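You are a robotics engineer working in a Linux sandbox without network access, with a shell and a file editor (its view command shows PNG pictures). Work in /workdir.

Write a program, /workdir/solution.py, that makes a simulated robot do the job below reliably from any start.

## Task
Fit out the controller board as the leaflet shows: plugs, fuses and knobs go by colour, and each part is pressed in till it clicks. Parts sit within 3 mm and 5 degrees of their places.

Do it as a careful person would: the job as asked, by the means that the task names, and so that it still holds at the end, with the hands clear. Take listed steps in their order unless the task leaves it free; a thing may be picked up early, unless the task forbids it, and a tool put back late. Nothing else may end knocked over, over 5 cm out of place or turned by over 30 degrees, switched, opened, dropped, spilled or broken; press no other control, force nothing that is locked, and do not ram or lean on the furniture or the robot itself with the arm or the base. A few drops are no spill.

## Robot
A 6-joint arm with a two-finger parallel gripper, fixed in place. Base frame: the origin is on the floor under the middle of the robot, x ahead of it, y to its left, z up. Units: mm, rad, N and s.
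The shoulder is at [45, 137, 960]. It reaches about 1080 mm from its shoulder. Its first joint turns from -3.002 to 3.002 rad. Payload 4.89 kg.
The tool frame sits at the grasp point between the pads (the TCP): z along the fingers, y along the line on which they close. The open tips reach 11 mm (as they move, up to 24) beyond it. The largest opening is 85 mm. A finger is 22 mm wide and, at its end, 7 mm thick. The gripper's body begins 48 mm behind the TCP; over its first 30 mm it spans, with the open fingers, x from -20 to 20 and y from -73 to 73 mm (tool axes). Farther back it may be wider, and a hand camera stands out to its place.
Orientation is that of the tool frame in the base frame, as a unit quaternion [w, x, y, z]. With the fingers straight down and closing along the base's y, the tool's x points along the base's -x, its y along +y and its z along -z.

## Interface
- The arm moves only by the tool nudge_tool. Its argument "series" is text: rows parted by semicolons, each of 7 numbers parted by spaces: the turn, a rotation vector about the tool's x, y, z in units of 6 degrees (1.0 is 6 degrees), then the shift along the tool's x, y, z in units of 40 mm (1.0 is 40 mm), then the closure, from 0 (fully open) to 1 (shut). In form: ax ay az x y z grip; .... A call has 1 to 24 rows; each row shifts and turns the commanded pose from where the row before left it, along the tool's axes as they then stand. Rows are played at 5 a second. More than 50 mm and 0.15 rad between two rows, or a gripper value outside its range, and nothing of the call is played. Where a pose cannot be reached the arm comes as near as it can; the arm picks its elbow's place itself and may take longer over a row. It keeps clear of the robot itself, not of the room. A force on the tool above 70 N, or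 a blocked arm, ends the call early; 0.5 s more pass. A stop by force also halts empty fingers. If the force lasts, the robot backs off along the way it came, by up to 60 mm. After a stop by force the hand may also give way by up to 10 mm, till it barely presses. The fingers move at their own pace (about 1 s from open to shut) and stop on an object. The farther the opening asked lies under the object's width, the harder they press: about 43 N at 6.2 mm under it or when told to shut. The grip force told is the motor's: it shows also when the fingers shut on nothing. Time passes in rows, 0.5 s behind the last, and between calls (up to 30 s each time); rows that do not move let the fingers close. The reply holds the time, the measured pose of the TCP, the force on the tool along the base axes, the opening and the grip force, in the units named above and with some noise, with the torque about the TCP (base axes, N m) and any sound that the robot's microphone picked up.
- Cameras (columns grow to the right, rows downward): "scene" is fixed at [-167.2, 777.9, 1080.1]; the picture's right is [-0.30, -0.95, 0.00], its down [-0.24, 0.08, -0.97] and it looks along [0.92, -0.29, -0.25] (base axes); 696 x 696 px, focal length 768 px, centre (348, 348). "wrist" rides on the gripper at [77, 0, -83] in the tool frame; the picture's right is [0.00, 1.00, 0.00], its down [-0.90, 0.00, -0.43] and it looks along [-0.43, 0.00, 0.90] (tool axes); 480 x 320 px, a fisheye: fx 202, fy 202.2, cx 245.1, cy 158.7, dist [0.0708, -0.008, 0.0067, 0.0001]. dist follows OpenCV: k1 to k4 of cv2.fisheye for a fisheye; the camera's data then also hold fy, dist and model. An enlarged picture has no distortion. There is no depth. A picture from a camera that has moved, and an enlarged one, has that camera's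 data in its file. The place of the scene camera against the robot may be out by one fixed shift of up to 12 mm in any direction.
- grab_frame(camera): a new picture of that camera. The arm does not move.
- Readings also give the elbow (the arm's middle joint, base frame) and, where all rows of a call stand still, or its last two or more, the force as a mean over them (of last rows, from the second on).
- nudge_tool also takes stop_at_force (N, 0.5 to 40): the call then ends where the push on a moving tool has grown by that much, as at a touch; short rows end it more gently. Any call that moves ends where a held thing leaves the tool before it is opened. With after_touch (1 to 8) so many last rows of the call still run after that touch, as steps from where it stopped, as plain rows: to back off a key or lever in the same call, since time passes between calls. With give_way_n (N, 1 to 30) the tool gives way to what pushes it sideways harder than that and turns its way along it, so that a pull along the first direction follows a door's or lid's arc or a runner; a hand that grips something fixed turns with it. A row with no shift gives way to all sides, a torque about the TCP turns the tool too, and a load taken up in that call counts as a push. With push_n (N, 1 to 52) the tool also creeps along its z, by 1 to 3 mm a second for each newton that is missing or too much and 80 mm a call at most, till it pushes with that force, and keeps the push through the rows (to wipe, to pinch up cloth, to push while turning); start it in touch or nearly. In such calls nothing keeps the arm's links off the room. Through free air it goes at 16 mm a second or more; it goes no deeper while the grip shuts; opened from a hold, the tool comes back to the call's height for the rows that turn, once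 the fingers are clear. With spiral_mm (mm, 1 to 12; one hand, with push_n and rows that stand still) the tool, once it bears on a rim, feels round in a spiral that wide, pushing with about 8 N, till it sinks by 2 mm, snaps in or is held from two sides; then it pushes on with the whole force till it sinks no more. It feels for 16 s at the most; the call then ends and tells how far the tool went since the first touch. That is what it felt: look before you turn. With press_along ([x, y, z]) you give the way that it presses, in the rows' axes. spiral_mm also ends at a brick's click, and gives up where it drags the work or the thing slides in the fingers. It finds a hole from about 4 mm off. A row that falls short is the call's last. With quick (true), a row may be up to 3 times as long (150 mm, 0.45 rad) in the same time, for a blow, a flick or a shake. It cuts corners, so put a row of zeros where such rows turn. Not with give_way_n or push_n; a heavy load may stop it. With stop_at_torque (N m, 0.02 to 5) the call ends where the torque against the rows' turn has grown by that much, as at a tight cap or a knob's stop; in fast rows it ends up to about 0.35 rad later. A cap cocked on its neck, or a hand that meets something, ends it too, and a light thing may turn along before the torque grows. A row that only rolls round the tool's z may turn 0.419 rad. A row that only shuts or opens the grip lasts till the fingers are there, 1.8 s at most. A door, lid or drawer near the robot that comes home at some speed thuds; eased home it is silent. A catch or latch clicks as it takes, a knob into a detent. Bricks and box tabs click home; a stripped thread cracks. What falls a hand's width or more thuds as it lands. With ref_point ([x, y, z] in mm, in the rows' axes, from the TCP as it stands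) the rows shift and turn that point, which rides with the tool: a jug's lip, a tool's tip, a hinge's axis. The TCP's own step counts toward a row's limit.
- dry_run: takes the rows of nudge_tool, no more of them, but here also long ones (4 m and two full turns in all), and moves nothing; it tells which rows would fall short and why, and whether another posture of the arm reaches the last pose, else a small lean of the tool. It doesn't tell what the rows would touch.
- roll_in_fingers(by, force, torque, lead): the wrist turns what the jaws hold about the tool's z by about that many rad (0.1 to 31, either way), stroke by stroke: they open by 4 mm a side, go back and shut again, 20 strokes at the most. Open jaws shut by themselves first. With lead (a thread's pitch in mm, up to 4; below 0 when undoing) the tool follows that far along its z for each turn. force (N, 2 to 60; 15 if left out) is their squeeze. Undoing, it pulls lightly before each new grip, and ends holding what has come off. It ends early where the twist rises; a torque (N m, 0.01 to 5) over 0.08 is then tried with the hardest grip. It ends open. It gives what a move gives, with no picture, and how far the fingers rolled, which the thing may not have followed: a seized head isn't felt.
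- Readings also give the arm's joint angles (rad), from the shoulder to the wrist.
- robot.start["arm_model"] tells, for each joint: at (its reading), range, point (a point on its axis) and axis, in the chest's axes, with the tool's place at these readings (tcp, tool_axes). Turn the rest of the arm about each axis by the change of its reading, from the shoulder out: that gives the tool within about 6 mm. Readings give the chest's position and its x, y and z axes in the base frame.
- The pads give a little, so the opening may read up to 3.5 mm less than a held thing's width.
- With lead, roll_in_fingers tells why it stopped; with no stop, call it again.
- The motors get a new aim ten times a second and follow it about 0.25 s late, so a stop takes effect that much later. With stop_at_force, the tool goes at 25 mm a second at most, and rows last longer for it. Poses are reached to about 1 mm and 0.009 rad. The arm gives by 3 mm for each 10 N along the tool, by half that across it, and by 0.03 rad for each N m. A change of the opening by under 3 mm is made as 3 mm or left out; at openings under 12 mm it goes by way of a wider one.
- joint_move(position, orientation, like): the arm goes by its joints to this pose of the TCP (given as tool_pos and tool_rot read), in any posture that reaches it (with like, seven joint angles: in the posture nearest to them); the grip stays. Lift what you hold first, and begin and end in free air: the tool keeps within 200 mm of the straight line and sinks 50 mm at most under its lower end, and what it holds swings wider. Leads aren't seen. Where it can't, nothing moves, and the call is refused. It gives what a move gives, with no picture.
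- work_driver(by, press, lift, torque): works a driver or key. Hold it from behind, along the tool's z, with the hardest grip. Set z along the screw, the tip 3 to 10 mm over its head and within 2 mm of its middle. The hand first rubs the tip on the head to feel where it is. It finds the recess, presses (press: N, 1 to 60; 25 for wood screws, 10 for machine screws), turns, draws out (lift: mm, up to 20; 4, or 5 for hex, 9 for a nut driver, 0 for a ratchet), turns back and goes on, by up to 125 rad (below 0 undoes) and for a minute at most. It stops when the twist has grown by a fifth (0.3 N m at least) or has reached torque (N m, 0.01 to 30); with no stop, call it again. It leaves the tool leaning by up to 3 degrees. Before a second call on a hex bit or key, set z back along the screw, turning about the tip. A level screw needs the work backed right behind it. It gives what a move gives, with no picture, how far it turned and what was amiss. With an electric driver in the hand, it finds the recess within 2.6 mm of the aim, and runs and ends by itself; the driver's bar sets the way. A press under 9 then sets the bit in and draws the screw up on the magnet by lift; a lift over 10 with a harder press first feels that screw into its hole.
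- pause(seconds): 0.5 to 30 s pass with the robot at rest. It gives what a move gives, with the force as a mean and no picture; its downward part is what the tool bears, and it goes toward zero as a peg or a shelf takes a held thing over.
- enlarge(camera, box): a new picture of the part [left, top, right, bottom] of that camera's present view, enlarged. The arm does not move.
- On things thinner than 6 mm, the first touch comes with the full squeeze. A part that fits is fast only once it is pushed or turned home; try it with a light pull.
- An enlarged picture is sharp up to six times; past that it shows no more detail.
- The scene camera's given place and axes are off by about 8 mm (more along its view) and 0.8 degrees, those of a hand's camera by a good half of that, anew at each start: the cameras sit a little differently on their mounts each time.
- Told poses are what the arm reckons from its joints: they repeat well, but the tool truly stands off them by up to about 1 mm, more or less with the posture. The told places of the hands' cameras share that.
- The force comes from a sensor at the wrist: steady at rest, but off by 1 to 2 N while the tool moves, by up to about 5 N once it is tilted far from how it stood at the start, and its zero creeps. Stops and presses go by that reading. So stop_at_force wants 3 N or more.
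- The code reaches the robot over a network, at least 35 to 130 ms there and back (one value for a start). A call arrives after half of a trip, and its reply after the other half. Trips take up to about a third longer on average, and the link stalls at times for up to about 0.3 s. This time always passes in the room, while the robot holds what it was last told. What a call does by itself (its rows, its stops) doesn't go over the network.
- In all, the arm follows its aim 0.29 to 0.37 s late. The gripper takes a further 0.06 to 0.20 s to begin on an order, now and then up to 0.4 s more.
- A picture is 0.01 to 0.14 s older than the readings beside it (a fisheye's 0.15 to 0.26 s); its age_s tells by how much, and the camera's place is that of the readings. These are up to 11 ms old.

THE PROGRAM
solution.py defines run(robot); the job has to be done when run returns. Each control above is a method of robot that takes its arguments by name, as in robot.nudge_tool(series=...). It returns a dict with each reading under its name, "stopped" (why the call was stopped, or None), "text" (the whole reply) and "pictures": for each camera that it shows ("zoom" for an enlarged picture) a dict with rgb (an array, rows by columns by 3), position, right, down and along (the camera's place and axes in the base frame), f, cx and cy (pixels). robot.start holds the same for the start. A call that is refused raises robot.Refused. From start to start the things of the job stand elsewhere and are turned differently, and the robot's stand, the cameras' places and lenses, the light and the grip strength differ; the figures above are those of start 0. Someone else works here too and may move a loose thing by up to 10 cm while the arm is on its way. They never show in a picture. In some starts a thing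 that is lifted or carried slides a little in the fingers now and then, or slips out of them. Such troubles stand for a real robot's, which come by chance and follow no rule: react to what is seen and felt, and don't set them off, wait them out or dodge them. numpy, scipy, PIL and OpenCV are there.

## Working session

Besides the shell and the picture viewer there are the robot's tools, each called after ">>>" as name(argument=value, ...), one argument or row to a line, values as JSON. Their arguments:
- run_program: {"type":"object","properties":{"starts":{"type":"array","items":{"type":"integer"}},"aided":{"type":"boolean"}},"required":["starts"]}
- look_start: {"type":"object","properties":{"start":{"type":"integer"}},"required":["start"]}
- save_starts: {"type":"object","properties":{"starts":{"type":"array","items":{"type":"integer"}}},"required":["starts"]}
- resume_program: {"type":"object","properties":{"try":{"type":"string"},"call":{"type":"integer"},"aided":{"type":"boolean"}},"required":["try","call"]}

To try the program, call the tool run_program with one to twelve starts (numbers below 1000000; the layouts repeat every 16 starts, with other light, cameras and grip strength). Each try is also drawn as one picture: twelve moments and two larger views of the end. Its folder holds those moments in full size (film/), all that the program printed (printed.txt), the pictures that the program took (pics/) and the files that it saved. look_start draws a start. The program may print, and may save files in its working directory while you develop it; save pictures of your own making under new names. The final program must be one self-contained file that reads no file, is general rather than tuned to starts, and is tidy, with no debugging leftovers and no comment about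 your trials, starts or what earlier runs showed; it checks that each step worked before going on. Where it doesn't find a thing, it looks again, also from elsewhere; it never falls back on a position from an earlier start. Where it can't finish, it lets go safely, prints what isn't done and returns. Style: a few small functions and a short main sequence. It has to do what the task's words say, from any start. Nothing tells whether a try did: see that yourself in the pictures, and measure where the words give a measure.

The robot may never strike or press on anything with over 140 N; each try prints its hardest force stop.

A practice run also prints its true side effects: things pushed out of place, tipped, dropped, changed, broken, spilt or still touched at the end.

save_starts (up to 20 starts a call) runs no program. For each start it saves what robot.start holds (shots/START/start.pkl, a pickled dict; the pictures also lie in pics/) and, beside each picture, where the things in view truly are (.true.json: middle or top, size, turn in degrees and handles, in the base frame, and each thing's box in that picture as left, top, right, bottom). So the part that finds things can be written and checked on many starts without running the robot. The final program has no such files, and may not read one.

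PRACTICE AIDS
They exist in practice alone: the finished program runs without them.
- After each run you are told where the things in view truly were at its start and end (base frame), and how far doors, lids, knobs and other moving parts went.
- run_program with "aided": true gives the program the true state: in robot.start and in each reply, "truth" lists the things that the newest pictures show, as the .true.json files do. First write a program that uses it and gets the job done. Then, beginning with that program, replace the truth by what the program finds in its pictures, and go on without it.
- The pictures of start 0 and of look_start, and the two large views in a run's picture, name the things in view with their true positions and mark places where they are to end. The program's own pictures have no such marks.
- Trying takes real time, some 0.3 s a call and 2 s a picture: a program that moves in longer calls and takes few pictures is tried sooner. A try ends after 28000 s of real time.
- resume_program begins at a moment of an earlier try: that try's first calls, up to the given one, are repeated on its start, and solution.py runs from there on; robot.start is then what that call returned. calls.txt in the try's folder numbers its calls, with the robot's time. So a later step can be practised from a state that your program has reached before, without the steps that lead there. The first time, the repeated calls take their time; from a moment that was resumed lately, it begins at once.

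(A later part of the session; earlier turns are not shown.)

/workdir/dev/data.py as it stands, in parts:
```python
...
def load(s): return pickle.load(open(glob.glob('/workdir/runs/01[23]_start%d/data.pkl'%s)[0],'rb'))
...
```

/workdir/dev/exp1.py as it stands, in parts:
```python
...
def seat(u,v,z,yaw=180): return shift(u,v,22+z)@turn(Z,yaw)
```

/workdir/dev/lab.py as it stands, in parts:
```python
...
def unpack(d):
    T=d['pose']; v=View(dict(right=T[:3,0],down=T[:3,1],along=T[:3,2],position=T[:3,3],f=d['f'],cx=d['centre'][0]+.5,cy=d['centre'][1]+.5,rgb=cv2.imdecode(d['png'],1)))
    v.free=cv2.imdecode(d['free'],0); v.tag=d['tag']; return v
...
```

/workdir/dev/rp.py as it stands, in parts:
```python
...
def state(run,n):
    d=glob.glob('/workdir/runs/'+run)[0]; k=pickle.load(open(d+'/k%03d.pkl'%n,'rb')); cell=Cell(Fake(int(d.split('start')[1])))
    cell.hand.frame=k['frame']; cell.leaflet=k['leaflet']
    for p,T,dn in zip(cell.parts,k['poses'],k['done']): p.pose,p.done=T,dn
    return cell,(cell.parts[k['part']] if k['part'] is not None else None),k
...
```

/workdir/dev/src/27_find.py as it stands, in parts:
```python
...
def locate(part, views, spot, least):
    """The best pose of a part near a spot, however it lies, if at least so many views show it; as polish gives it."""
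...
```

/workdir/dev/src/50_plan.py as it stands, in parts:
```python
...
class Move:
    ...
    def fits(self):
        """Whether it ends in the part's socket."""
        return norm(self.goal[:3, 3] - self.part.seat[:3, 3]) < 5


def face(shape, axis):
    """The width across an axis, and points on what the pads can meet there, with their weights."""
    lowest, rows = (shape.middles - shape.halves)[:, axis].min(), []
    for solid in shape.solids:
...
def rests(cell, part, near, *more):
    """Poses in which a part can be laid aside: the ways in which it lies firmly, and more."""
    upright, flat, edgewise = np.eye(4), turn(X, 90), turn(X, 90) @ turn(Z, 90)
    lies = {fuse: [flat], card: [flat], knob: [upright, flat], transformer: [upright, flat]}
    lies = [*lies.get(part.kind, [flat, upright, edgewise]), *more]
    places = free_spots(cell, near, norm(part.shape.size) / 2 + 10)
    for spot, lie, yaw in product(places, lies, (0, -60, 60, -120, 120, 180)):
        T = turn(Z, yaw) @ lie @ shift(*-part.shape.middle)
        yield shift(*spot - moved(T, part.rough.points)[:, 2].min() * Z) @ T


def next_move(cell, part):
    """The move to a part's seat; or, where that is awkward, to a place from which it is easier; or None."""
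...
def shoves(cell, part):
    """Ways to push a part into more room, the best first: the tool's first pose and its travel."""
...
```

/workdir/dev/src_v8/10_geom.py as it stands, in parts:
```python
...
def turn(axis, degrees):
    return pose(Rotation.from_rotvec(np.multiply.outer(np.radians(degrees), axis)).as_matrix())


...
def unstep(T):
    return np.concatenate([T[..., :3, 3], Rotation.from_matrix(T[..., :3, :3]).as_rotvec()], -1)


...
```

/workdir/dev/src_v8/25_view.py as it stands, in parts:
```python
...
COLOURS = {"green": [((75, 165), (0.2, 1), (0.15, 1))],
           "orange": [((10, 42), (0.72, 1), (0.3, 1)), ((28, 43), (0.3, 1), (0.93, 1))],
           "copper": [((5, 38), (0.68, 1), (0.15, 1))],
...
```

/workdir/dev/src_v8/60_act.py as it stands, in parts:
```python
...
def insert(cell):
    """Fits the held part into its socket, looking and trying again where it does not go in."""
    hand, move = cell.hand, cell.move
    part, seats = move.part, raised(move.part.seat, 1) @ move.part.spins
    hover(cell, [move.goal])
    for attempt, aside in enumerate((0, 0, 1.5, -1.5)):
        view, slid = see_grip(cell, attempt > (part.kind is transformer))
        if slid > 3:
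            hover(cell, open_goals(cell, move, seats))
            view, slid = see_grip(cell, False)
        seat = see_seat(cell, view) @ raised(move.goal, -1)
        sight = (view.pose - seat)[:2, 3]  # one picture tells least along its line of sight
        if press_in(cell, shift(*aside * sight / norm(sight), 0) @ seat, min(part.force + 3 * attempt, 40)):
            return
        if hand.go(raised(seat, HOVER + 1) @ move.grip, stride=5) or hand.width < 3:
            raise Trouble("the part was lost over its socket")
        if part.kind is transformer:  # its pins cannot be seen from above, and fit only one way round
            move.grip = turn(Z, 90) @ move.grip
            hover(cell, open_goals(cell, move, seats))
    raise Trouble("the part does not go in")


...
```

View /tmp/m.png

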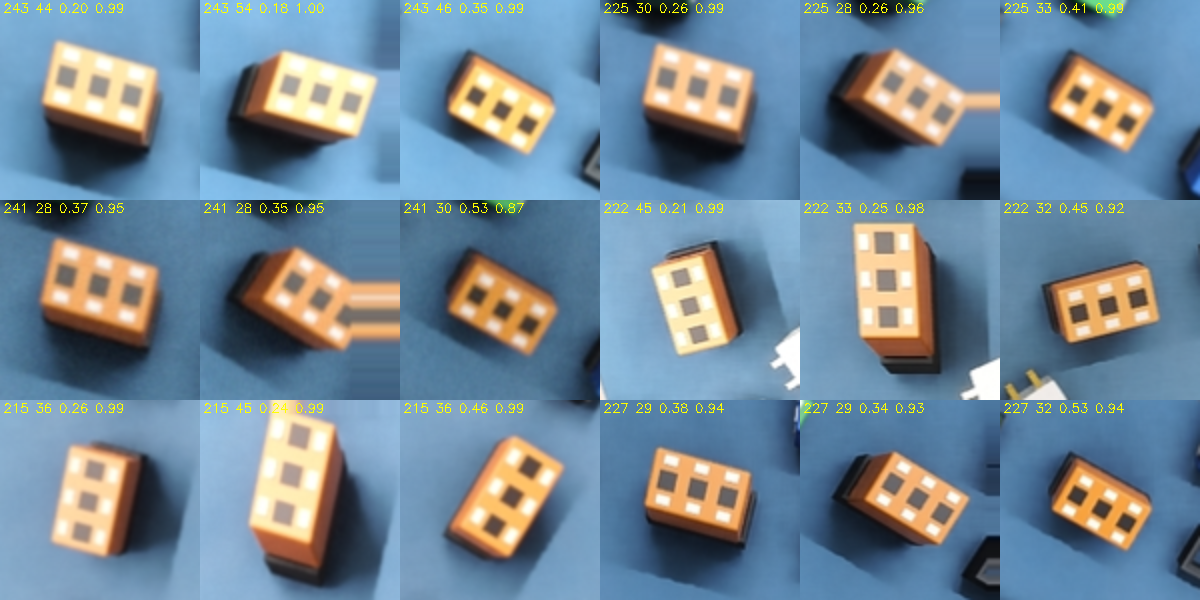

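```bash
cd /workdir/dev; export OMP_NUM_THREADS=1 OPENBLAS_NUM_THREADS=1; python3 - <<'E'
def sub(p,a,b):
    s=open(p).read(); assert s.count(a)==1,(p,a,s.count(a)); open(p,'w').write(s.replace(a,b))
sub('src/25_view.py','''((28, 43), (0.3, 1), (0.93, 1))],''','''((28, 43), (0.3, 1), (0.93, 1)), ((29, 43), (0.42, 1), (0.82, 1))],''')
E
cat > /tmp/a.py <<'E'
__name__='x'; exec(open('rp.py').read())
for run,n in (('025_start239',30),('025_start239',58),('025_start239',76),('025_start239',166),('025_start239',173),('025_start239',180),('025_start239',191),('025_start237',41),('025_start234',None),('025_start235',None),('025_start240',None),('025_start238',None)):
    if n is None or n==41:
        n=next(i for i in range(2,80) if (lambda q:q['tag']=='inspect' and q['part']==4)(pickle.load(open('/workdir/runs/%s/k%03d.pkl'%(run,i),'rb'))))
    cell,p,k=state(run,n); V=[unpack(d) for d in k['views']]; old=k['T']
    sc,T,sh=locate(p,V,p.middle,2); d=min((unstep(inv(old)@T@L) for L in p.looks),key=lambda d:norm(d[3:]))
    p.pose=T; t=time.time(); m=next_move(cell,p)
    print(run,n,round(sc),round(sh,2),d*(1,1,1,57,57,57),'|',m and (round(m.cost,2),m.fits,m.width,m.goal[:3,3].round()),len(shoves(cell,p)),'%.0fs'%(time.time()-t),flush=True)
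E
python3 /tmp/a.py
```

```text
025_start239 30 751 0.72 [-0.   -0.   -0.01 -0.03  0.01 -0.  ] | (np.float64(0.03), np.False_, 30, array([152.,   6.,  22.])) 710 1s
025_start239 58 869 0.64 [-0.01 -0.01 -0.02 -0.03  0.05 -0.  ] | None 675 1s
025_start239 76 869 0.72 [-0.   -0.   -0.   -0.01  0.01 -0.01] | (np.float64(0.09), np.False_, 30, array([152.,   0.,  22.])) 1142 1s
025_start239 166 980 0.74 [-0.    0.01 -0.    0.04  0.    0.01] | (np.float64(0.07), np.True_, 30, array([27.,  6., 23.])) 1231 2s
025_start239 173 947 0.69 [ 0.    0.01  0.01 -0.   -0.    0.01] | (np.float64(0.04), np.False_, 30, array([240., -55.,  22.])) 1133 4s
025_start239 180 652 0.63 [ 0.    0.    0.01 -0.01 -0.03  0.01] | (np.float64(0.27), np.True_, 30, array([27.,  6., 23.])) 1326 1s
025_start239 191 745 0.81 [-0.   -0.   -0.   -0.    0.01 -0.  ] | (np.float64(0.09), np.True_, 30, array([27.,  6., 23.])) 1489 2s
025_start237 41 383 0.8 [-0.  0. -0.  0.  0. -0.] | (np.float64(0.07), np.True_, 30, array([27.,  6., 23.])) 530 2s
025_start234 28 314 0.71 [-0.02 -0.03  0.06 -0.14  0.07 -0.02] | (np.float64(0.05), np.True_, 30, array([27.,  6., 23.])) 1310 2s
025_start235 24 839 0.86 [ 0.   -0.    0.   -0.01 -0.   -0.  ] | (np.float64(0.07), np.True_, 30, array([27.,  6., 23.])) 940 2s
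025_start240 32 795 0.67 [ 0.  0. -0.  0. -0.  0.] | (np.float64(0.06), np.True_, 30, array([27.,  6., 23.])) 905 2s
025_start238 25 742 0.79 [ 0.  0.  0. -0. -0. -0.] | (np.float64(0.07), np.True_, 30, array([27.,  6., 23.])) 166 1s
```

```bash
cd /workdir/dev; export OMP_NUM_THREADS=1 OPENBLAS_NUM_THREADS=1; python3 - <<'E'
def sub(p,a,b):
    s=open(p).read(); assert s.count(a)==1,(p,a,s.count(a)); open(p,'w').write(s.replace(a,b))
sub('src/50_plan.py','''transformer: [upright, flat]}''','''transformer: [upright, flat, edgewise]}''')
sub('src/50_plan.py','''        return norm(self.goal[:3, 3] - self.part.seat[:3, 3]) < 5
''','''        return norm(self.goal[:3, 3] - self.part.seat[:3, 3]) < 5

    def reconsider(self, T):
        """From now on takes the part to lie turned by T, which leaves it looking the same."""
        self.start, self.grip, self.planned = self.start @ T, inv(T) @ self.grip, inv(T) @ self.planned
''')
sub('src/60_act.py','''            move.grip = turn(Z, 90) @ move.grip
''','''            move.reconsider(turn(Z, -90))
''')
E
python3 /tmp/a.py | head -5; awk 'length>120 && !/# dev$/' src/*.py
```

```text
025_start239 30 751 0.72 [-0.   -0.   -0.01 -0.03  0.01 -0.  ] | (np.float64(0.03), np.False_, 30, array([152.,   6.,  22.])) 710 1s
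025_start239 58 869 0.64 [-0.01 -0.01 -0.02 -0.03  0.05 -0.  ] | (np.float64(0.03), np.False_, 30, array([152.,   6.,  22.])) 675 1s
025_start239 76 870 0.71 [-0.   -0.   -0.   -0.01  0.   -0.  ] | (np.float64(0.09), np.False_, 30, array([152.,   0.,  22.])) 1142 1s
025_start239 166 980 0.73 [ 0.   -0.01  0.01 -0.08 -0.   -0.02] | (np.float64(0.09), np.True_, 30, array([27.,  6., 23.])) 1231 2s
025_start239 173 947 0.68 [ 0.    0.01  0.01 -0.   -0.01  0.01] | (np.float64(0.08), np.False_, 30, array([152., -48.,  22.])) 1133 1s
           "orange": [((10, 42), (0.72, 1), (0.3, 1)), ((28, 43), (0.3, 1), (0.93, 1)), ((29, 43), (0.42, 1), (0.82, 1))],Traceback (most recent call last):
  File "/tmp/a.py", line 8, in <module>
    print(run,n,round(sc),round(sh,2),d*(1,1,1,57,57,57),'|',m and (round(m.cost,2),m.fits,m.width,m.goal[:3,3].round()),len(shoves(cell,p)),'%.0fs'%(time.time()-t),flush=True)
    ~~~~~^^^^^^^^^^^^^^^^^^^^^^^^^^^^^^^^^^^^^^^^^^^^^^^^^^^^^^^^^^^^^^^^^^^^^^^^^^^^^^^^^^^^^^^^^^^^^^^^^^^^^^^^^^^^^^^^^^^^^^^^^^^^^^^^^^^^^^^^^^^^^^^^^^^^^^^^^^^^^^^^^^^^^^^
BrokenPipeError: [Errno 32] Broken pipe
Exception ignored on flushing sys.stdout:
BrokenPipeError: [Errno 32] Broken pipe
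```

```bash
cd /workdir/runs; for r in 240:330:470 241:1000:1330 242:880:1010 237:218:400; do IFS=: read s a b <<<$r; echo == $s; grep -E "inspect [a-z]|move |TROUBLE|gripped|in hand|touch|felt|pressed|height [a-z]|shove|found" 025_start$s/log.txt | awk -v a=$a -v b=$b '$1>a && $1<b' | cut -c1-130 | sed 's/copper transformer/T/; s/stopped in row.*left the tool.*/SLIP/' | head -24; done; grep -h clear 025_*/log.txt | awk '{print $3}' | sort -n | head -5
```

```text
== 240
 330.1 pressed [-0.11 -0.37 -0.81] 1
 342.6 height orange plug 0.76 [-0.26 -0.67  0.71] 
 357.9 inspect blue plug [-176.  113.    9.] 942 0.68 [-0.14 -0.28 -0.23  0.01 -0.    0.01]
 357.9 move blue plug (0.26, True, 24, array([16., 55., 24.]), [35, 30], 0.5)
 374.8 gripped 23.6 [ 0.03 -0.15  0.47 -0.    0.    0.  ]
 383.4 in hand [0.54] [-0.24 -1.07  0.27 -0.2   0.    0.04]
 386.7 touch [-0.17 -0.19  9.29]
 391.2 pressed [ 0.04 -3.23 -5.01] 0
 393.6 in hand [0.33, 0.33] [-0.48  0.35 -0.25  0.1  -0.01  0.01]
 393.6 TROUBLE blue plug the part does not sit in the fingers as it should
 430.0 inspect blue plug [   2. -132.    8.] 920 0.79 [ 2.44 10.35  9.95  0.04 -2.2  -2.21]
 430.0 move blue plug (0.8, True, 24, array([16., 55., 24.]), [35, 55], 0.8)
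 447.4 gripped 23.6 [ 0.77  0.17  0.13 -0.    0.   -0.  ]
 453.1 in hand [0.83] [ 0.04 -0.04  0.08  0.13 -0.01  0.03]
 456.0 touch [-0.17 -0.26  8.99]
 460.4 pressed [ 0.12 -0.54 -0.91] 1
== 241
1009.6 inspect red fuse [-186. -118.    3.] 689 0.73 [-2.07 -0.09  0.21  0.01  0.    0.03]
1009.6 move red fuse (3.82, False, 19, array([ -22., -133.,    4.]), [16, 15], 0.3)
1025.0 shove [-213.06 -114.05   24.36] [ 57.96 -15.53   0.  ]
1046.4 inspect red fuse [-186. -116.    2.] 607 0.78 [-0.1   0.46 -0.15  0.   -0.   -0.  ]
1046.4 move red fuse (2.72, False, 19, array([ -22., -133.,    4.]), [1, 0], 0.0)
1066.2 gripped 19.2 [-0.25  0.01  0.02 -0.    0.   -0.  ]
1092.5 inspect red fuse [ -30. -128.    3.] 640 0.74 [ 0.31 -0.37 -0.59  0.01  0.    0.01]
1092.5 move red fuse (0.68, False, 19, array([ -20., -123.,    4.]), [1, 0], 0.0)
1110.7 gripped 19.2 [ 0.14 -0.41  0.59  0.    0.   -0.  ]
1136.8 inspect red fuse [ -28. -128.    3.] 825 0.74 [ 0.18  0.05  0.61 -0.01  0.    0.  ]
1136.8 move red fuse (1.94, True, 19, array([-88., -46.,  24.]), [54, 35], -0.6)
1148.9 gripped 19.2 [-0.37 -0.28  0.63  0.    0.    0.  ]
1156.8 in hand [0.83] [-0.03 -0.07  0.04  0.03  0.03  0.01]
1160.3 touch [0.73 0.56 6.37]
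1167.6 pressed [ 0.17 -0.72 -0.93] 1
1175.5 height red fuse 0.77 [ 0.39 -0.34  0.6 ] 
1189.9 inspect blue fuse [-156.  -78.   10.] 668 0.7 [ 0.06  0.11 -0.35 -0.01 -0.14 -3.04]
1189.9 move blue fuse (1.09, False, 19, array([ -64., -123.,    4.]), [0, 0], 0.0)
1207.2 gripped 19.2 [ 0.74 -0.59  0.32 -0.01 -0.01 -0.  ]
1232.8 inspect blue fuse [ -55. -128.    2.] 655 0.75 [ 0.01 -0.48 -0.28  0.05  0.    3.11]
1232.8 move blue fuse (2.16, True, 19, array([-56., -46.,  24.]), [60, 30], -0.5)
1253.9 gripped 19.2 [-0.92 -0.76  0.16 -0.    0.    0.01]
1262.0 in hand [0.72] [-0.54  0.03 -0.37  0.06  0.05 -0.02]
1265.0 touch [ 0.   -0.46  8.1 ]
== 242
 885.0 inspect red fuse [-220.  -62.   17.] 476 0.7 [ 0.17  0.71 -0.25  0.03 -0.01  3.13]
 885.0 move red fuse (0.08, True, 6, array([-88., -46.,  24.]), [0, 0], 0.0)
 901.8 gripped 5.9 [ 0.11 -0.32 -0.04  0.    0.   -0.  ]
 910.3 in hand [0.67] [-0.8   0.02  0.51  0.   -0.   -0.  ]
 913.6 touch [ 0.44 -0.11  7.52]
 915.9 pressed [0.44 0.31 7.22] 0
 917.6 in hand [0.51, 0.56] [ 0.07 -0.72 -0.06 -0.04 -0.01 -0.02]
 921.5 touch [0.52 0.08 7.6 ]
 924.0 pressed [0.31 0.16 7.5 ] 0
 925.7 in hand [0.5, 0.59] [-0.24 -0.29  0.02  0.05 -0.02  0.02]
 929.6 touch [0.06 0.34 7.61]
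 932.2 pressed [0.06 0.62 7.61] 0
 933.9 in hand [0.32, 0.59] [-0.05  0.11 -0.11  0.05 -0.02  0.03]
 933.9 TROUBLE red fuse the part does not sit in the fingers as it should
 960.1 inspect red fuse [ -18. -128.    9.] 773 0.83 [-0.45  3.26  2.84  1.56 -0.02  0.02]
 960.1 move red fuse (0.83, False, 19, array([ -12., -123.,    4.]), [1, 0], 0.0)
 976.0 gripped 19.2 [ 0.01  0.35  0.79  0.   -0.   -0.  ]
1009.5 inspect red fuse [ -19. -128.    4.] 708 0.69 [ 0.31 -0.12 -0.05  0.    0.    0.01]
1009.5 move red fuse (1.57, True, 19, array([-88., -46.,  24.]), [40, 50], 0.8)
== 237
 218.7 inspect green plug [142. -37.  13.] 960 0.65 [-0.21 -0.45  0.28 -0.02 -0.01 -0.01]
 218.7 move green plug (0.37, True, 16, array([-80.,  55.,  24.]), [49, 40], 0.6)
 235.1 gripped 16.4 [ 0.76  0.33  0.78 -0.   -0.    0.  ]
 243.9 in hand [0.51] [ 0.08 -0.17  0.13  0.01  0.   -0.01]
 247.4 touch [-0.24  0.11  7.82]
 250.4 pressed [ 0.61 -0.04  5.12] 0
 252.4 in hand [0.82, 0.82] [-0.05 -0.42  0.37 -0.04  0.    0.01]
 256.5 touch [-0.51 -0.07  6.17]
 259.9 pressed [-0.3  -0.99  3.47] 0
 261.8 in hand [0.57, 0.76] [-0.04  0.7   1.8  -1.02  0.02 -0.  ]
 265.8 touch [-0.21  0.17  5.66]
 269.4 pressed [-0.07 -0.39  3.26] 0
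 271.3 in hand [0.78, 0.82] [-0.23  0.42 -0.14 -0.13 -0.01 -0.01]
 275.6 touch [-0.38  0.06  5.05]
 279.7 pressed [-0.18 -2.98 -1.95] 0
 281.8 TROUBLE green plug the part does not go in
 315.8 inspect green plug [-110. -129.    7.] 941 0.68 [-1.13  1.18 10.58 -1.56  0.01 -0.02]
 315.8 move green plug (1.18, True, 16, array([-80.,  55.,  24.]), [40, 50], -0.8)
 331.1 gripped 16.4 [-0.2   0.   -0.29 -0.   -0.    0.  ]
 336.6 in hand [0.9] [-0.02  0.35  0.88  0.01  0.02 -0.  ]
 340.1 touch [0.31 0.28 6.7 ]
 344.1 pressed [ 0.38 -0.5  -1.1 ] 1
 354.1 height green plug 0.8 [0.21 0.6  0.19] 
 371.0 inspect orange plug [-220.  110.   10.] 867 0.78 [ 0.6  -0.06 -0.61 -0.01  0.01  0.  ]
68.76383642263434
68.83363280655504
68.94111849182376
68.95829826566872
68.96733834823536
```

```bash
cd /workdir/dev; python3 - <<'E'
def sub(p,a,b):
    s=open(p).read(); assert s.count(a)==1,(p,a,s.count(a)); open(p,'w').write(s.replace(a,b))
sub('src/25_view.py','''((28, 43), (0.3, 1), (0.93, 1)), ((29, 43), (0.42, 1), (0.82, 1))],''','''((28, 43), (0.3, 1), (0.93, 1)),
                      ((29, 43), (0.42, 1), (0.82, 1))],''')
E
awk 'length>120 && !/# dev$/' src/*.py; python3 build.py; cp ../solution.py solution_v9.py; cp -r src src_v9; cd ..; echo "exec(open('/workdir/dev/lab.py').read())" > solution.py; df -h /workdir | tail -1; du -sh runs
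```

```text
1425 lines; longest 120
/dev/vda        252G   11G   71G  14% /
9.3G	runs
```

>>> run_program(
  starts=[244,245,246,247,248,249,250,251,252,253,254,255],
)

```text
start 244: the program ran to its end; ended at 1354 s after 623 calls; force stops 0; side effects: none; picture: runs/026_start244/film.png
truly, at the start (base frame, mm): green terminal plug middle [489.0, 742.0, 757.0], turned 1.0 degrees; orange terminal plug middle [450.0, 678.0, 763.0], turned -126.0 degrees; blue terminal plug middle [453.0, 625.0, 768.0], turned -45.0 degrees; grey terminal plug middle [528.0, 676.0, 757.0], turned -150.0 degrees; white relay middle [333.0, 628.0, 767.0], turned -21.0 degrees; white relay middle [281.0, 584.0, 764.0], turned 130.0 degrees; white relay middle [398.0, 649.0, 764.0], turned -160.0 degrees; red fuse middle [365.0, 561.0, 759.0], turned 147.0 degrees; blue fuse middle [384.0, 518.0, 767.0], turned -45.0 degrees; yellow fuse middle [306.0, 596.0, 767.0], turned -45.0 degrees; plug-in transformer middle [651.0, 342.0, 770.0], turned -19.0 degrees; purple driver card middle [802.0, 277.0, 763.0], turned 136.0 degrees; purple driver card middle [447.0, 369.0, 757.0], turned 174.0 degrees; red knob middle [650.0, 202.0, 764.0], turned 39.0 degrees; white knob middle [609.0, 275.0, 764.0], turned 38.0 degrees; blue knob middle [660.0, 273.0, 764.0], turned 100.0 degrees
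truly, at the end (base frame, mm): green terminal plug middle [527.0, 541.0, 784.0], turned 135.0 degrees; orange terminal plug middle [560.0, 509.0, 784.0], turned 135.0 degrees; blue terminal plug middle [595.0, 473.0, 784.0], turned -45.0 degrees; grey terminal plug middle [634.0, 435.0, 784.0], turned 135.0 degrees; white relay middle [541.0, 458.0, 787.0], turned 134.0 degrees; white relay middle [515.0, 484.0, 787.0], turned -45.0 degrees; white relay middle [490.0, 510.0, 787.0], turned -45.0 degrees; red fuse middle [450.0, 475.0, 783.0], turned 135.0 degrees; blue fuse middle [473.0, 453.0, 783.0], turned -45.0 degrees; yellow fuse middle [496.0, 430.0, 783.0], turned 135.0 degrees; plug-in transformer middle [568.0, 431.0, 787.0], turned -45.0 degrees; purple driver card middle [594.0, 381.0, 792.0], turned 135.0 degrees; purple driver card middle [619.0, 407.0, 792.0], turned 135.0 degrees; red knob middle [521.0, 402.0, 786.0], turned 58.0 degrees; white knob middle [546.0, 377.0, 786.0], turned 0.0 degrees; blue knob middle [572.0, 351.0, 786.0], turned 90.0 degrees
All parts are fitted.
1353.6 144.833318495 [0, 0, 0, 0, 0, 0, 0, 0, 0, 0, 0, 0, 0, 0, 0, 0] 1

start 245: the program ran to its end; ended at 1800 s after 850 calls; force stops 0; side effects: none; picture: runs/026_start245/film.png
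truly, at the start (base frame, mm): green terminal plug middle [489.0, 793.0, 757.0], turned 162.0 degrees; orange terminal plug middle [607.0, 767.0, 757.0], turned -67.0 degrees; blue terminal plug middle [559.0, 660.0, 768.0], turned -45.0 degrees; grey terminal plug middle [608.0, 677.0, 761.0], turned 147.0 degrees; white relay middle [488.0, 649.0, 767.0], turned 18.0 degrees; white relay middle [569.0, 400.0, 761.0], turned 87.0 degrees; white relay middle [478.0, 691.0, 766.0], turned 152.0 degrees; red fuse middle [441.0, 615.0, 759.0], turned 102.0 degrees; blue fuse middle [467.0, 568.0, 759.0], turned 56.0 degrees; yellow fuse middle [350.0, 640.0, 757.0], turned -153.0 degrees; plug-in transformer middle [801.0, 181.0, 767.0], turned -45.0 degrees; purple driver card middle [885.0, 245.0, 761.0], turned 4.0 degrees; purple driver card middle [816.0, 431.0, 765.0], turned -128.0 degrees; red knob middle [838.0, 269.0, 764.0], turned 163.0 degrees; white knob middle [776.0, 292.0, 764.0], turned 66.0 degrees; blue knob middle [750.0, 221.0, 760.0], turned -30.0 degrees
truly, at the end (base frame, mm): green terminal plug middle [634.0, 577.0, 784.0], turned -45.0 degrees; orange terminal plug middle [667.0, 544.0, 784.0], turned 135.0 degrees; blue terminal plug middle [702.0, 509.0, 784.0], turned -45.0 degrees; grey terminal plug middle [740.0, 471.0, 784.0], turned 135.0 degrees; white relay middle [647.0, 494.0, 787.0], turned 135.0 degrees; white relay middle [597.0, 545.0, 787.0], turned 134.0 degrees; white relay middle [622.0, 520.0, 787.0], turned 135.0 degrees; red fuse middle [557.0, 511.0, 783.0], turned 135.0 degrees; blue fuse middle [580.0, 488.0, 783.0], turned 135.0 degrees; yellow fuse middle [602.0, 466.0, 783.0], turned 134.0 degrees;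 plug-in transformer middle [675.0, 467.0, 787.0], turned -45.0 degrees; purple driver card middle [701.0, 417.0, 792.0], turned 135.0 degrees; purple driver card middle [726.0, 443.0, 792.0], turned 135.0 degrees; red knob middle [628.0, 438.0, 786.0], turned 154.0 degrees; white knob middle [653.0, 412.0, 786.0], turned 42.0 degrees; blue knob middle [679.0, 387.0, 786.0], turned -151.0 degrees
green plug: stopped in row 24: the held thing left the tool; the commanded pose is now the measured one
blue fuse: stopped in row 4: the held thing left the tool; the commanded pose is now the measured one
yellow fuse: there is no way there
All parts are fitted.
1799.5 173.506402112 [1, 0, 0, 0, 0, 0, 0, 0, 0, 0, 0, 1, 1, 0, 0, 0] 5

start 246: the program ran to its end; ended at 3498 s after 1704 calls; force stops 0; side effects: none; picture: runs/026_start246/film.png
truly, at the start (base frame, mm): green terminal plug middle [452.0, 906.0, 757.0], turned 60.0 degrees; orange terminal plug middle [477.0, 863.0, 757.0], turned -143.0 degrees; blue terminal plug middle [488.0, 731.0, 768.0], turned -45.0 degrees; grey terminal plug middle [545.0, 735.0, 762.0], turned 120.0 degrees; white relay middle [306.0, 662.0, 761.0], turned 160.0 degrees; white relay middle [456.0, 667.0, 767.0], turned 116.0 degrees; white relay middle [344.0, 621.0, 758.0], turned -116.0 degrees; red fuse middle [380.0, 663.0, 767.0], turned -45.0 degrees; blue fuse middle [400.0, 598.0, 759.0], turned -164.0 degrees; yellow fuse middle [296.0, 749.0, 753.0], turned 9.0 degrees; plug-in transformer middle [744.0, 466.0, 773.0], turned 150.0 degrees; purple driver card middle [737.0, 347.0, 763.0], turned 150.0 degrees; purple driver card middle [814.0, 352.0, 763.0], turned 134.0 degrees; red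 knob middle [755.0, 296.0, 764.0], turned -48.0 degrees; white knob middle [621.0, 351.0, 760.0], turned -25.0 degrees; blue knob middle [701.0, 397.0, 764.0], turned -81.0 degrees
truly, at the end (base frame, mm): green terminal plug middle [563.0, 648.0, 784.0], turned 135.0 degrees; orange terminal plug middle [595.0, 616.0, 784.0], turned 135.0 degrees; blue terminal plug middle [631.0, 580.0, 784.0], turned -45.0 degrees; grey terminal plug middle [669.0, 542.0, 784.0], turned 135.0 degrees; white relay middle [551.0, 591.0, 787.0], turned 135.0 degrees; white relay middle [576.0, 565.0, 787.0], turned 135.0 degrees; white relay middle [525.0, 616.0, 787.0], turned 135.0 degrees; red fuse middle [486.0, 582.0, 783.0], turned 135.0 degrees; blue fuse middle [509.0, 559.0, 783.0], turned 135.0 degrees; yellow fuse middle [531.0, 537.0, 783.0], turned 134.0 degrees; plug-in transformer middle [604.0, 538.0, 787.0], turned 135.0 degrees; purple driver card middle [630.0, 488.0, 792.0], turned 135.0 degrees; purple driver card middle [655.0, 514.0, 792.0], turned 136.0 degrees; red knob middle [556.0, 509.0, 786.0], turned -60.0 degrees; white knob middle [621.0, 351.0, 760.0], turned -25.0 degrees; blue knob middle [607.0, 458.0, 786.0], turned -71.0 degrees
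white knob: the part has moved
white knob: stopped in row 12: the arm was blocked (forearm on something outside); the commanded pose is now the measured one
white knob: there is no way there
Not fitted: white knob
3497.5 634.794693611 [0, 0, 0, 0, 0, 0, 0, 0, 0, 0, 0, 0, 0, 0, 4, 0] 31

start 247: the program ran to its end; ended at 1373 s after 631 calls; force stops 0; side effects: none; picture: runs/026_start247/film.png
truly, at the start (base frame, mm): green terminal plug middle [537.0, 673.0, 763.0], turned -33.0 degrees; orange terminal plug middle [598.0, 621.0, 768.0], turned -45.0 degrees; blue terminal plug middle [678.0, 619.0, 757.0], turned -102.0 degrees; grey terminal plug middle [660.0, 559.0, 768.0], turned -45.0 degrees; white relay middle [608.0, 372.0, 762.0], turned 114.0 degrees; white relay middle [570.0, 527.0, 767.0], turned -152.0 degrees; white relay middle [730.0, 573.0, 758.0], turned -24.0 degrees; red fuse middle [527.0, 467.0, 759.0], turned 177.0 degrees; blue fuse middle [560.0, 411.0, 753.0], turned 125.0 degrees; yellow fuse middle [423.0, 590.0, 753.0], turned 52.0 degrees; plug-in transformer middle [919.0, 324.0, 772.0], turned 39.0 degrees; purple driver card middle [963.0, 206.0, 763.0], turned 33.0 degrees; purple driver card middle [1014.0, 229.0, 760.0], turned -28.0 degrees; red knob middle [898.0, 155.0, 764.0], turned -81.0 degrees; white knob middle [751.0, 221.0, 758.0], turned 34.0 degrees; blue knob middle [869.0, 241.0, 764.0], turned -140.0 degrees
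truly, at the end (base frame, mm): green terminal plug middle [705.0, 506.0, 784.0], turned 135.0 degrees; orange terminal plug middle [737.0, 474.0, 784.0], turned -45.0 degrees; blue terminal plug middle [773.0, 438.0, 784.0], turned 135.0 degrees; grey terminal plug middle [811.0, 400.0, 784.0], turned -45.0 degrees; white relay middle [693.0, 449.0, 787.0], turned 135.0 degrees; white relay middle [667.0, 475.0, 787.0], turned -45.0 degrees; white relay middle [718.0, 423.0, 787.0], turned 135.0 degrees; red fuse middle [628.0, 440.0, 783.0], turned 135.0 degrees; blue fuse middle [651.0, 418.0, 783.0], turned 135.0 degrees; yellow fuse middle [673.0, 395.0, 783.0], turned 136.0 degrees; plug-in transformer middle [746.0, 396.0, 787.0], turned -45.0 degrees; purple driver card middle [797.0, 372.0, 792.0], turned 136.0 degrees; purple driver card middle [771.0, 347.0, 792.0], turned 135.0 degrees; red knob middle [698.0, 367.0, 786.0], turned -106.0 degrees; white knob middle [724.0, 342.0, 786.0], turned -21.0 degrees; blue knob middle [749.0, 316.0, 786.0], turned -146.0 degrees
white relay: the part does not go in
blue fuse: stopped in row 13: the held thing left the tool; the commanded pose is now the measured one
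All parts are fitted.
1372.5 133.067460835 [0, 0, 0, 0, 0, 0, 0, 1, 0, 0, 0, 1, 0, 0, 0, 0] 2

start 248: the program ran to its end; ended at 1171 s after 550 calls; force stops 0; side effects: none; picture: runs/026_start248/film.png
truly, at the start (base frame, mm): green terminal plug middle [570.0, 771.0, 757.0], turned 155.0 degrees; orange terminal plug middle [521.0, 705.0, 757.0], turned -131.0 degrees; blue terminal plug middle [523.0, 625.0, 768.0], turned -45.0 degrees; grey terminal plug middle [570.0, 610.0, 763.0], turned -62.0 degrees; white relay middle [454.0, 590.0, 767.0], turned -34.0 degrees; white relay middle [403.0, 707.0, 761.0], turned 117.0 degrees; white relay middle [379.0, 680.0, 762.0], turned -32.0 degrees; red fuse middle [416.0, 557.0, 767.0], turned -45.0 degrees; blue fuse middle [402.0, 501.0, 755.0], turned -77.0 degrees; yellow fuse middle [352.0, 629.0, 759.0], turned -49.0 degrees; plug-in transformer middle [830.0, 202.0, 767.0], turned -157.0 degrees; purple driver card middle [669.0, 236.0, 760.0], turned 129.0 degrees; purple driver card middle [614.0, 287.0, 760.0], turned -98.0 degrees; red knob middle [757.0, 201.0, 764.0], turned -39.0 degrees; white knob middle [693.0, 290.0, 764.0], turned -45.0 degrees; blue knob middle [732.0, 251.0, 764.0], turned -45.0 degrees
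truly, at the end (base frame, mm): green terminal plug middle [598.0, 542.0, 784.0], turned 135.0 degrees; orange terminal plug middle [631.0, 509.0, 784.0], turned 135.0 degrees; blue terminal plug middle [666.0, 474.0, 784.0], turned -45.0 degrees; grey terminal plug middle [704.0, 435.0, 784.0], turned 135.0 degrees; white relay middle [612.0, 459.0, 787.0], turned 135.0 degrees; white relay middle [586.0, 484.0, 787.0], turned 134.0 degrees; white relay middle [561.0, 510.0, 787.0], turned 135.0 degrees; red fuse middle [522.0, 475.0, 783.0], turned 135.0 degrees; blue fuse middle [544.0, 453.0, 783.0], turned 135.0 degrees; yellow fuse middle [567.0, 430.0, 783.0], turned 134.0 degrees; plug-in transformer middle [639.0, 431.0, 787.0], turned 135.0 degrees; purple driver card middle [665.0, 381.0, 792.0], turned 136.0 degrees; purple driver card middle [690.0, 407.0, 792.0], turned 135.0 degrees; red knob middle [592.0, 402.0, 786.0], turned -29.0 degrees; white knob middle [618.0, 377.0, 786.0], turned -34.0 degrees; blue knob middle [643.0, 351.0, 786.0], turned -36.0 degrees
All parts are fitted.
1171.4 119.735696523 [0, 0, 0, 0, 0, 0, 0, 0, 0, 0, 0, 0, 0, 0, 0, 0] 1

start 249: the program ran to its end; ended at 1629 s after 768 calls; force stops 0; side effects: none; picture: runs/026_start249/film.png
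truly, at the start (base frame, mm): green terminal plug middle [499.0, 923.0, 757.0], turned -146.0 degrees; orange terminal plug middle [542.0, 820.0, 760.0], turned 73.0 degrees; blue terminal plug middle [590.0, 748.0, 763.0], turned 87.0 degrees; grey terminal plug middle [590.0, 700.0, 768.0], turned -45.0 degrees; white relay middle [485.0, 718.0, 767.0], turned 153.0 degrees; white relay middle [375.0, 727.0, 764.0], turned 8.0 degrees; white relay middle [389.0, 663.0, 763.0], turned -135.0 degrees; red fuse middle [458.0, 708.0, 759.0], turned -48.0 degrees; blue fuse middle [445.0, 596.0, 753.0], turned 26.0 degrees; yellow fuse middle [419.0, 738.0, 759.0], turned 97.0 degrees; plug-in transformer middle [902.0, 322.0, 764.0], turned 63.0 degrees; purple driver card middle [828.0, 502.0, 764.0], turned -58.0 degrees; purple driver card middle [745.0, 360.0, 763.0], turned -179.0 degrees; red knob middle [827.0, 349.0, 764.0], turned -143.0 degrees; white knob middle [667.0, 369.0, 760.0], turned -51.0 degrees; blue knob middle [712.0, 325.0, 758.0], turned -172.0 degrees
truly, at the end (base frame, mm): green terminal plug middle [634.0, 648.0, 784.0], turned 135.0 degrees; orange terminal plug middle [667.0, 615.0, 784.0], turned 135.0 degrees; blue terminal plug middle [702.0, 580.0, 784.0], turned 135.0 degrees; grey terminal plug middle [740.0, 542.0, 784.0], turned -45.0 degrees; white relay middle [622.0, 590.0, 787.0], turned 135.0 degrees; white relay middle [596.0, 616.0, 787.0], turned 135.0 degrees; white relay middle [647.0, 565.0, 787.0], turned 135.0 degrees; red fuse middle [557.0, 582.0, 783.0], turned 135.0 degrees; blue fuse middle [580.0, 559.0, 783.0], turned 135.0 degrees; yellow fuse middle [602.0, 536.0, 783.0], turned 134.0 degrees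; plug-in transformer middle [675.0, 537.0, 787.0], turned 135.0 degrees; purple driver card middle [726.0, 513.0, 792.0], turned 135.0 degrees; purple driver card middle [701.0, 488.0, 792.0], turned 136.0 degrees; red knob middle [628.0, 508.0, 786.0], turned -142.0 degrees; white knob middle [653.0, 483.0, 786.0], turned -90.0 degrees; blue knob middle [678.0, 457.0, 786.0], turned 129.0 degrees
red knob: stopped in row 7: the held thing left the tool; the commanded pose is now the measured one
All parts are fitted.
1628.5 158.507354744 [0, 0, 0, 0, 0, 0, 0, 0, 0, 0, 0, 0, 0, 1, 0, 0] 4

start 250: the program ran to its end; ended at 1334 s after 600 calls; force stops 0; side effects: none; picture: runs/026_start250/film.png
truly, at the start (base frame, mm): green terminal plug middle [544.0, 758.0, 757.0], turned -101.0 degrees; orange terminal plug middle [577.0, 703.0, 762.0], turned 178.0 degrees; blue terminal plug middle [559.0, 660.0, 768.0], turned -45.0 degrees; grey terminal plug middle [608.0, 668.0, 763.0], turned 83.0 degrees; white relay middle [461.0, 626.0, 766.0], turned 128.0 degrees; white relay middle [527.0, 555.0, 764.0], turned -52.0 degrees; white relay middle [460.0, 570.0, 764.0], turned -76.0 degrees; red fuse middle [409.0, 594.0, 759.0], turned 71.0 degrees; blue fuse middle [494.0, 475.0, 753.0], turned -20.0 degrees; yellow fuse middle [412.0, 631.0, 767.0], turned -45.0 degrees; plug-in transformer middle [887.0, 281.0, 770.0], turned 116.0 degrees; purple driver card middle [702.0, 341.0, 763.0], turned -141.0 degrees; purple driver card middle [822.0, 180.0, 760.0], turned 167.0 degrees; red knob middle [814.0, 268.0, 764.0], turned 65.0 degrees; white knob middle [777.0, 312.0, 764.0], turned 85.0 degrees; blue knob middle [754.0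, 238.0, 764.0], turned 134.0 degrees
truly, at the end (base frame, mm): green terminal plug middle [634.0, 577.0, 784.0], turned 134.0 degrees; orange terminal plug middle [667.0, 544.0, 784.0], turned 135.0 degrees; blue terminal plug middle [702.0, 509.0, 784.0], turned -45.0 degrees; grey terminal plug middle [740.0, 471.0, 784.0], turned 135.0 degrees; white relay middle [648.0, 494.0, 787.0], turned 135.0 degrees; white relay middle [597.0, 545.0, 787.0], turned 135.0 degrees; white relay middle [622.0, 519.0, 787.0], turned 136.0 degrees; red fuse middle [557.0, 511.0, 783.0], turned 135.0 degrees; blue fuse middle [580.0, 488.0, 783.0], turned 135.0 degrees; yellow fuse middle [603.0, 466.0, 783.0], turned 135.0 degrees; plug-in transformer middle [675.0, 467.0, 787.0], turned 135.0 degrees; purple driver card middle [701.0, 417.0, 792.0], turned 135.0 degrees; purple driver card middle [726.0, 442.0, 792.0], turned 135.0 degrees; red knob middle [628.0, 438.0, 786.0], turned 35.0 degrees; white knob middle [653.0, 412.0, 786.0], turned 51.0 degrees; blue knob middle [679.0, 387.0, 786.0], turned 135.0 degrees
All parts are fitted.
1334.2 122.398774912 [0, 0, 0, 0, 0, 0, 0, 0, 0, 0, 0, 0, 0, 0, 0, 0] 1

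start 251: the program ran to its end; ended at 1566 s after 723 calls; force stops 0; side effects: none; picture: runs/026_start251/film.png
truly, at the start (base frame, mm): green terminal plug middle [532.0, 687.0, 768.0], turned -45.0 degrees; orange terminal plug middle [576.0, 680.0, 763.0], turned 92.0 degrees; blue terminal plug middle [594.0, 625.0, 768.0], turned -45.0 degrees; grey terminal plug middle [649.0, 648.0, 757.0], turned -74.0 degrees; white relay middle [488.0, 677.0, 767.0], turned 163.0 degrees; white relay middle [510.0, 573.0, 764.0], turned 128.0 degrees; white relay middle [487.0, 602.0, 765.0], turned -42.0 degrees; red fuse middle [478.0, 491.0, 753.0], turned -69.0 degrees; blue fuse middle [518.0, 450.0, 753.0], turned 177.0 degrees; yellow fuse middle [428.0, 618.0, 759.0], turned -70.0 degrees; plug-in transformer middle [588.0, 374.0, 764.0], turned 46.0 degrees; purple driver card middle [829.0, 359.0, 766.0], turned 157.0 degrees; purple driver card middle [954.0, 248.0, 761.0], turned -98.0 degrees; red knob middle [841.0, 212.0, 764.0], turned -45.0 degrees; white knob middle [732.0, 230.0, 758.0], turned 84.0 degrees; blue knob middle [800.0, 226.0, 764.0], turned 111.0 degrees
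truly, at the end (base frame, mm): green terminal plug middle [670.0, 541.0, 784.0], turned -45.0 degrees; orange terminal plug middle [702.0, 509.0, 784.0], turned 135.0 degrees; blue terminal plug middle [738.0, 473.0, 784.0], turned -45.0 degrees; grey terminal plug middle [776.0, 435.0, 784.0], turned 136.0 degrees; white relay middle [658.0, 484.0, 787.0], turned 135.0 degrees; white relay middle [632.0, 510.0, 787.0], turned 136.0 degrees; white relay middle [683.0, 459.0, 787.0], turned 135.0 degrees; red fuse middle [593.0, 476.0, 783.0], turned 135.0 degrees; blue fuse middle [615.0, 453.0, 783.0], turned 135.0 degrees; yellow fuse middle [638.0, 430.0, 783.0], turned 136.0 degrees; plug-in transformer middle [710.0, 431.0, 787.0], turned -45.0 degrees; purple driver card middle [762.0, 407.0, 792.0], turned 135.0 degrees; purple driver card middle [736.0, 382.0, 792.0], turned 135.0 degrees; red knob middle [663.0, 402.0, 786.0], turned -48.0 degrees; white knob middle [688.0, 377.0, 786.0], turned 58.0 degrees; blue knob middle [714.0, 351.0, 786.0], turned 117.0 degrees
yellow fuse: stopped in row 11: the held thing left the tool; the commanded pose is now the measured one
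All parts are fitted.
1565.7 164.006632892 [0, 0, 0, 0, 0, 0, 0, 0, 0, 0, 0, 0, 1, 0, 0, 0] 3

start 252: the program ran to its end; ended at 1101 s after 499 calls; force stops 0; side effects: none; picture: runs/026_start252/film.png
truly, at the start (base frame, mm): green terminal plug middle [477.0, 673.0, 763.0], turned 24.0 degrees; orange terminal plug middle [590.0, 696.0, 757.0], turned 29.0 degrees; blue terminal plug middle [559.0, 590.0, 768.0], turned -45.0 degrees; grey terminal plug middle [613.0, 616.0, 757.0], turned 2.0 degrees; white relay middle [416.0, 611.0, 766.0], turned 21.0 degrees; white relay middle [537.0, 489.0, 766.0], turned -100.0 degrees; white relay middle [446.0, 503.0, 764.0], turned -119.0 degrees; red fuse middle [487.0, 525.0, 759.0], turned 116.0 degrees; blue fuse middle [490.0, 483.0, 767.0], turned -45.0 degrees; yellow fuse middle [372.0, 561.0, 759.0], turned -29.0 degrees; plug-in transformer middle [777.0, 305.0, 770.0], turned -170.0 degrees; purple driver card middle [850.0, 306.0, 765.0], turned -121.0 degrees; purple driver card middle [597.0, 309.0, 760.0], turned 158.0 degrees; red knob middle [835.0, 169.0, 764.0], turned -155.0 degrees; white knob middle [793.0, 238.0, 764.0], turned -98.0 degrees; blue knob middle [751.0, 160.0, 762.0], turned 177.0 degrees
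truly, at the end (base frame, mm): green terminal plug middle [634.0, 506.0, 784.0], turned 135.0 degrees; orange terminal plug middle [666.0, 473.0, 784.0], turned 135.0 degrees; blue terminal plug middle [701.0, 438.0, 784.0], turned -45.0 degrees; grey terminal plug middle [739.0, 400.0, 784.0], turned 135.0 degrees; white relay middle [621.0, 448.0, 787.0], turned 135.0 degrees; white relay middle [647.0, 423.0, 787.0], turned 136.0 degrees; white relay middle [596.0, 474.0, 787.0], turned 135.0 degrees; red fuse middle [556.0, 440.0, 783.0], turned 135.0 degrees; blue fuse middle [579.0, 417.0, 783.0], turned -45.0 degrees; yellow fuse middle [602.0, 395.0, 783.0], turned 135.0 degrees; plug-in transformer middle [675.0, 396.0, 787.0], turned 135.0 degrees; purple driver card middle [725.0, 372.0, 792.0], turned 136.0 degrees; purple driver card middle [700.0, 346.0, 792.0], turned 135.0 degrees; red knob middle [627.0, 367.0, 786.0], turned 154.0 degrees; white knob middle [653.0, 341.0, 786.0], turned -127.0 degrees; blue knob middle [678.0, 316.0, 786.0], turned 150.0 degrees
All parts are fitted.
1100.6 107.457393663 [0, 0, 0, 0, 0, 0, 0, 0, 0, 0, 0, 0, 0, 0, 0, 0] 1

start 253: the program ran to its end; ended at 1460 s after 655 calls; force stops 0; side effects: none; picture: runs/026_start253/film.png
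truly, at the start (base frame, mm): green terminal plug middle [474.0, 700.0, 760.0], turned -53.0 degrees; orange terminal plug middle [573.0, 644.0, 760.0], turned 22.0 degrees; blue terminal plug middle [559.0, 590.0, 768.0], turned -45.0 degrees; grey terminal plug middle [613.0, 588.0, 763.0], turned -151.0 degrees; white relay middle [482.0, 582.0, 767.0], turned 111.0 degrees; white relay middle [492.0, 505.0, 764.0], turned -133.0 degrees; white relay middle [471.0, 452.0, 764.0], turned 145.0 degrees; red fuse middle [389.0, 505.0, 753.0], turned 75.0 degrees; blue fuse middle [511.0, 460.0, 759.0], turned 45.0 degrees; yellow fuse middle [368.0, 557.0, 759.0], turned 119.0 degrees; plug-in transformer middle [866.0, 173.0, 767.0], turned -139.0 degrees; purple driver card middle [834.0, 133.0, 761.0], turned -97.0 degrees; purple driver card middle [790.0, 328.0, 766.0], turned -149.0 degrees; red knob middle [798.0, 196.0, 764.0], turned -94.0 degrees; white knob middle [649.0, 253.0, 758.0], turned -103.0 degrees; blue knob middle [701.0, 196.0, 758.0], turned 107.0 degrees
truly, at the end (base frame, mm): green terminal plug middle [634.0, 506.0, 784.0], turned 135.0 degrees; orange terminal plug middle [666.0, 473.0, 784.0], turned 136.0 degrees; blue terminal plug middle [702.0, 438.0, 784.0], turned -45.0 degrees; grey terminal plug middle [740.0, 400.0, 784.0], turned 136.0 degrees; white relay middle [647.0, 423.0, 787.0], turned 135.0 degrees; white relay middle [596.0, 474.0, 787.0], turned 135.0 degrees; white relay middle [622.0, 448.0, 787.0], turned 135.0 degrees; red fuse middle [556.0, 440.0, 783.0], turned 135.0 degrees; blue fuse middle [580.0, 417.0, 783.0], turned 134.0 degrees; yellow fuse middle [602.0, 395.0, 783.0], turned 135.0 degrees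; plug-in transformer middle [675.0, 396.0, 787.0], turned -45.0 degrees; purple driver card middle [701.0, 346.0, 792.0], turned -44.0 degrees; purple driver card middle [726.0, 372.0, 792.0], turned 135.0 degrees; red knob middle [628.0, 367.0, 786.0], turned -82.0 degrees; white knob middle [653.0, 341.0, 786.0], turned -175.0 degrees; blue knob middle [678.0, 316.0, 786.0], turned 36.0 degrees
red fuse: something is in the fingers' way
red fuse: something is in the fingers' way
red fuse: something is in the fingers' way
All parts are fitted.
1460.0 153.711183009 [0, 0, 0, 0, 0, 0, 0, 0, 0, 0, 4, 0, 0, 0, 0, 0] 4

start 254: the program ran to its end; ended at 1477 s after 694 calls; force stops 0; side effects: none; picture: runs/026_start254/film.png
truly, at the start (base frame, mm): green terminal plug middle [455.0, 817.0, 763.0], turned -140.0 degrees; orange terminal plug middle [456.0, 762.0, 768.0], turned -45.0 degrees; blue terminal plug middle [488.0, 731.0, 768.0], turned -45.0 degrees; grey terminal plug middle [519.0, 700.0, 768.0], turned -45.0 degrees; white relay middle [294.0, 707.0, 764.0], turned 147.0 degrees; white relay middle [417.0, 757.0, 766.0], turned -26.0 degrees; white relay middle [529.0, 436.0, 758.0], turned 42.0 degrees; red fuse middle [374.0, 639.0, 759.0], turned 9.0 degrees; blue fuse middle [422.0, 544.0, 753.0], turned -45.0 degrees; yellow fuse middle [369.0, 688.0, 759.0], turned 62.0 degrees; plug-in transformer middle [877.0, 369.0, 765.0], turned 104.0 degrees; purple driver card middle [805.0, 337.0, 763.0], turned 39.0 degrees; purple driver card middle [749.0, 276.0, 763.0], turned -159.0 degrees; red knob middle [703.0, 290.0, 764.0], turned 53.0 degrees; white knob middle [636.0, 387.0, 764.0], turned -48.0 degrees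; blue knob middle [618.0, 346.0, 758.0], turned -101.0 degrees
truly, at the end (base frame, mm): green terminal plug middle [563.0, 648.0, 784.0], turned 135.0 degrees; orange terminal plug middle [596.0, 616.0, 784.0], turned -45.0 degrees; blue terminal plug middle [631.0, 581.0, 784.0], turned 135.0 degrees; grey terminal plug middle [669.0, 542.0, 784.0], turned -45.0 degrees; white relay middle [551.0, 591.0, 787.0], turned 135.0 degrees; white relay middle [577.0, 565.0, 787.0], turned 135.0 degrees; white relay middle [526.0, 617.0, 787.0], turned 135.0 degrees; red fuse middle [486.0, 582.0, 783.0], turned 135.0 degrees; blue fuse middle [509.0, 560.0, 783.0], turned 135.0 degrees; yellow fuse middle [531.0, 537.0, 783.0], turned 135.0 degrees; plug-in transformer middle [604.0, 538.0, 787.0], turned 135.0 degrees; purple driver card middle [655.0, 514.0, 792.0], turned 135.0 degrees; purple driver card middle [630.0, 488.0, 792.0], turned 134.0 degrees; red knob middle [557.0, 509.0, 786.0], turned -1.0 degrees; white knob middle [582.0, 484.0, 786.0], turned -78.0 degrees; blue knob middle [608.0, 458.0, 786.0], turned -150.0 degrees
All parts are fitted.
1476.7 159.200824541 [0, 0, 0, 0, 0, 0, 0, 0, 0, 0, 0, 0, 0, 0, 0, 0] 3

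start 255: the program ran to its end; ended at 1282 s after 594 calls; force stops 0; side effects: none; picture: runs/026_start255/film.png
truly, at the start (base frame, mm): green terminal plug middle [534.0, 747.0, 761.0], turned 100.0 degrees; orange terminal plug middle [569.0, 701.0, 763.0], turned 9.0 degrees; blue terminal plug middle [622.0, 718.0, 757.0], turned -129.0 degrees; grey terminal plug middle [590.0, 629.0, 768.0], turned -45.0 degrees; white relay middle [338.0, 631.0, 758.0], turned 5.0 degrees; white relay middle [401.0, 705.0, 761.0], turned -3.0 degrees; white relay middle [487.0, 616.0, 767.0], turned -12.0 degrees; red fuse middle [432.0, 585.0, 759.0], turned -65.0 degrees; blue fuse middle [468.0, 540.0, 759.0], turned 107.0 degrees; yellow fuse middle [397.0, 652.0, 759.0], turned -57.0 degrees; plug-in transformer middle [907.0, 298.0, 770.0], turned -86.0 degrees; purple driver card middle [859.0, 213.0, 757.0], turned 3.0 degrees; purple driver card middle [592.0, 384.0, 761.0], turned -74.0 degrees; red knob middle [779.0, 239.0, 764.0], turned 150.0 degrees; white knob middle [725.0, 296.0, 764.0], turned 104.0 degrees; blue knob middle [767.0, 286.0, 764.0], turned -45.0 degrees
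truly, at the end (base frame, mm): green terminal plug middle [634.0, 577.0, 784.0], turned 135.0 degrees; orange terminal plug middle [667.0, 544.0, 784.0], turned 135.0 degrees; blue terminal plug middle [702.0, 509.0, 784.0], turned 135.0 degrees; grey terminal plug middle [740.0, 471.0, 784.0], turned -45.0 degrees; white relay middle [596.0, 545.0, 787.0], turned 135.0 degrees; white relay middle [622.0, 519.0, 787.0], turned 136.0 degrees; white relay middle [648.0, 494.0, 787.0], turned 135.0 degrees; red fuse middle [557.0, 511.0, 783.0], turned 135.0 degrees; blue fuse middle [579.0, 488.0, 783.0], turned 135.0 degrees; yellow fuse middle [602.0, 466.0, 783.0], turned 135.0 degrees; plug-in transformer middle [675.0, 467.0, 787.0], turned -45.0 degrees; purple driver card middle [726.0, 442.0, 792.0], turned 135.0 degrees; purple driver card middle [700.0, 417.0, 792.0], turned 135.0 degrees; red knob middle [628.0, 438.0, 786.0], turned 154.0 degrees; white knob middle [653.0, 412.0, 786.0], turned 92.0 degrees; blue knob middle [678.0, 387.0, 786.0], turned -71.0 degrees
yellow fuse: the grip missed
All parts are fitted.
1282.0 125.637902157 [0, 0, 0, 0, 0, 0, 0, 0, 0, 0, 0, 0, 2, 0, 0, 0] 1
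```

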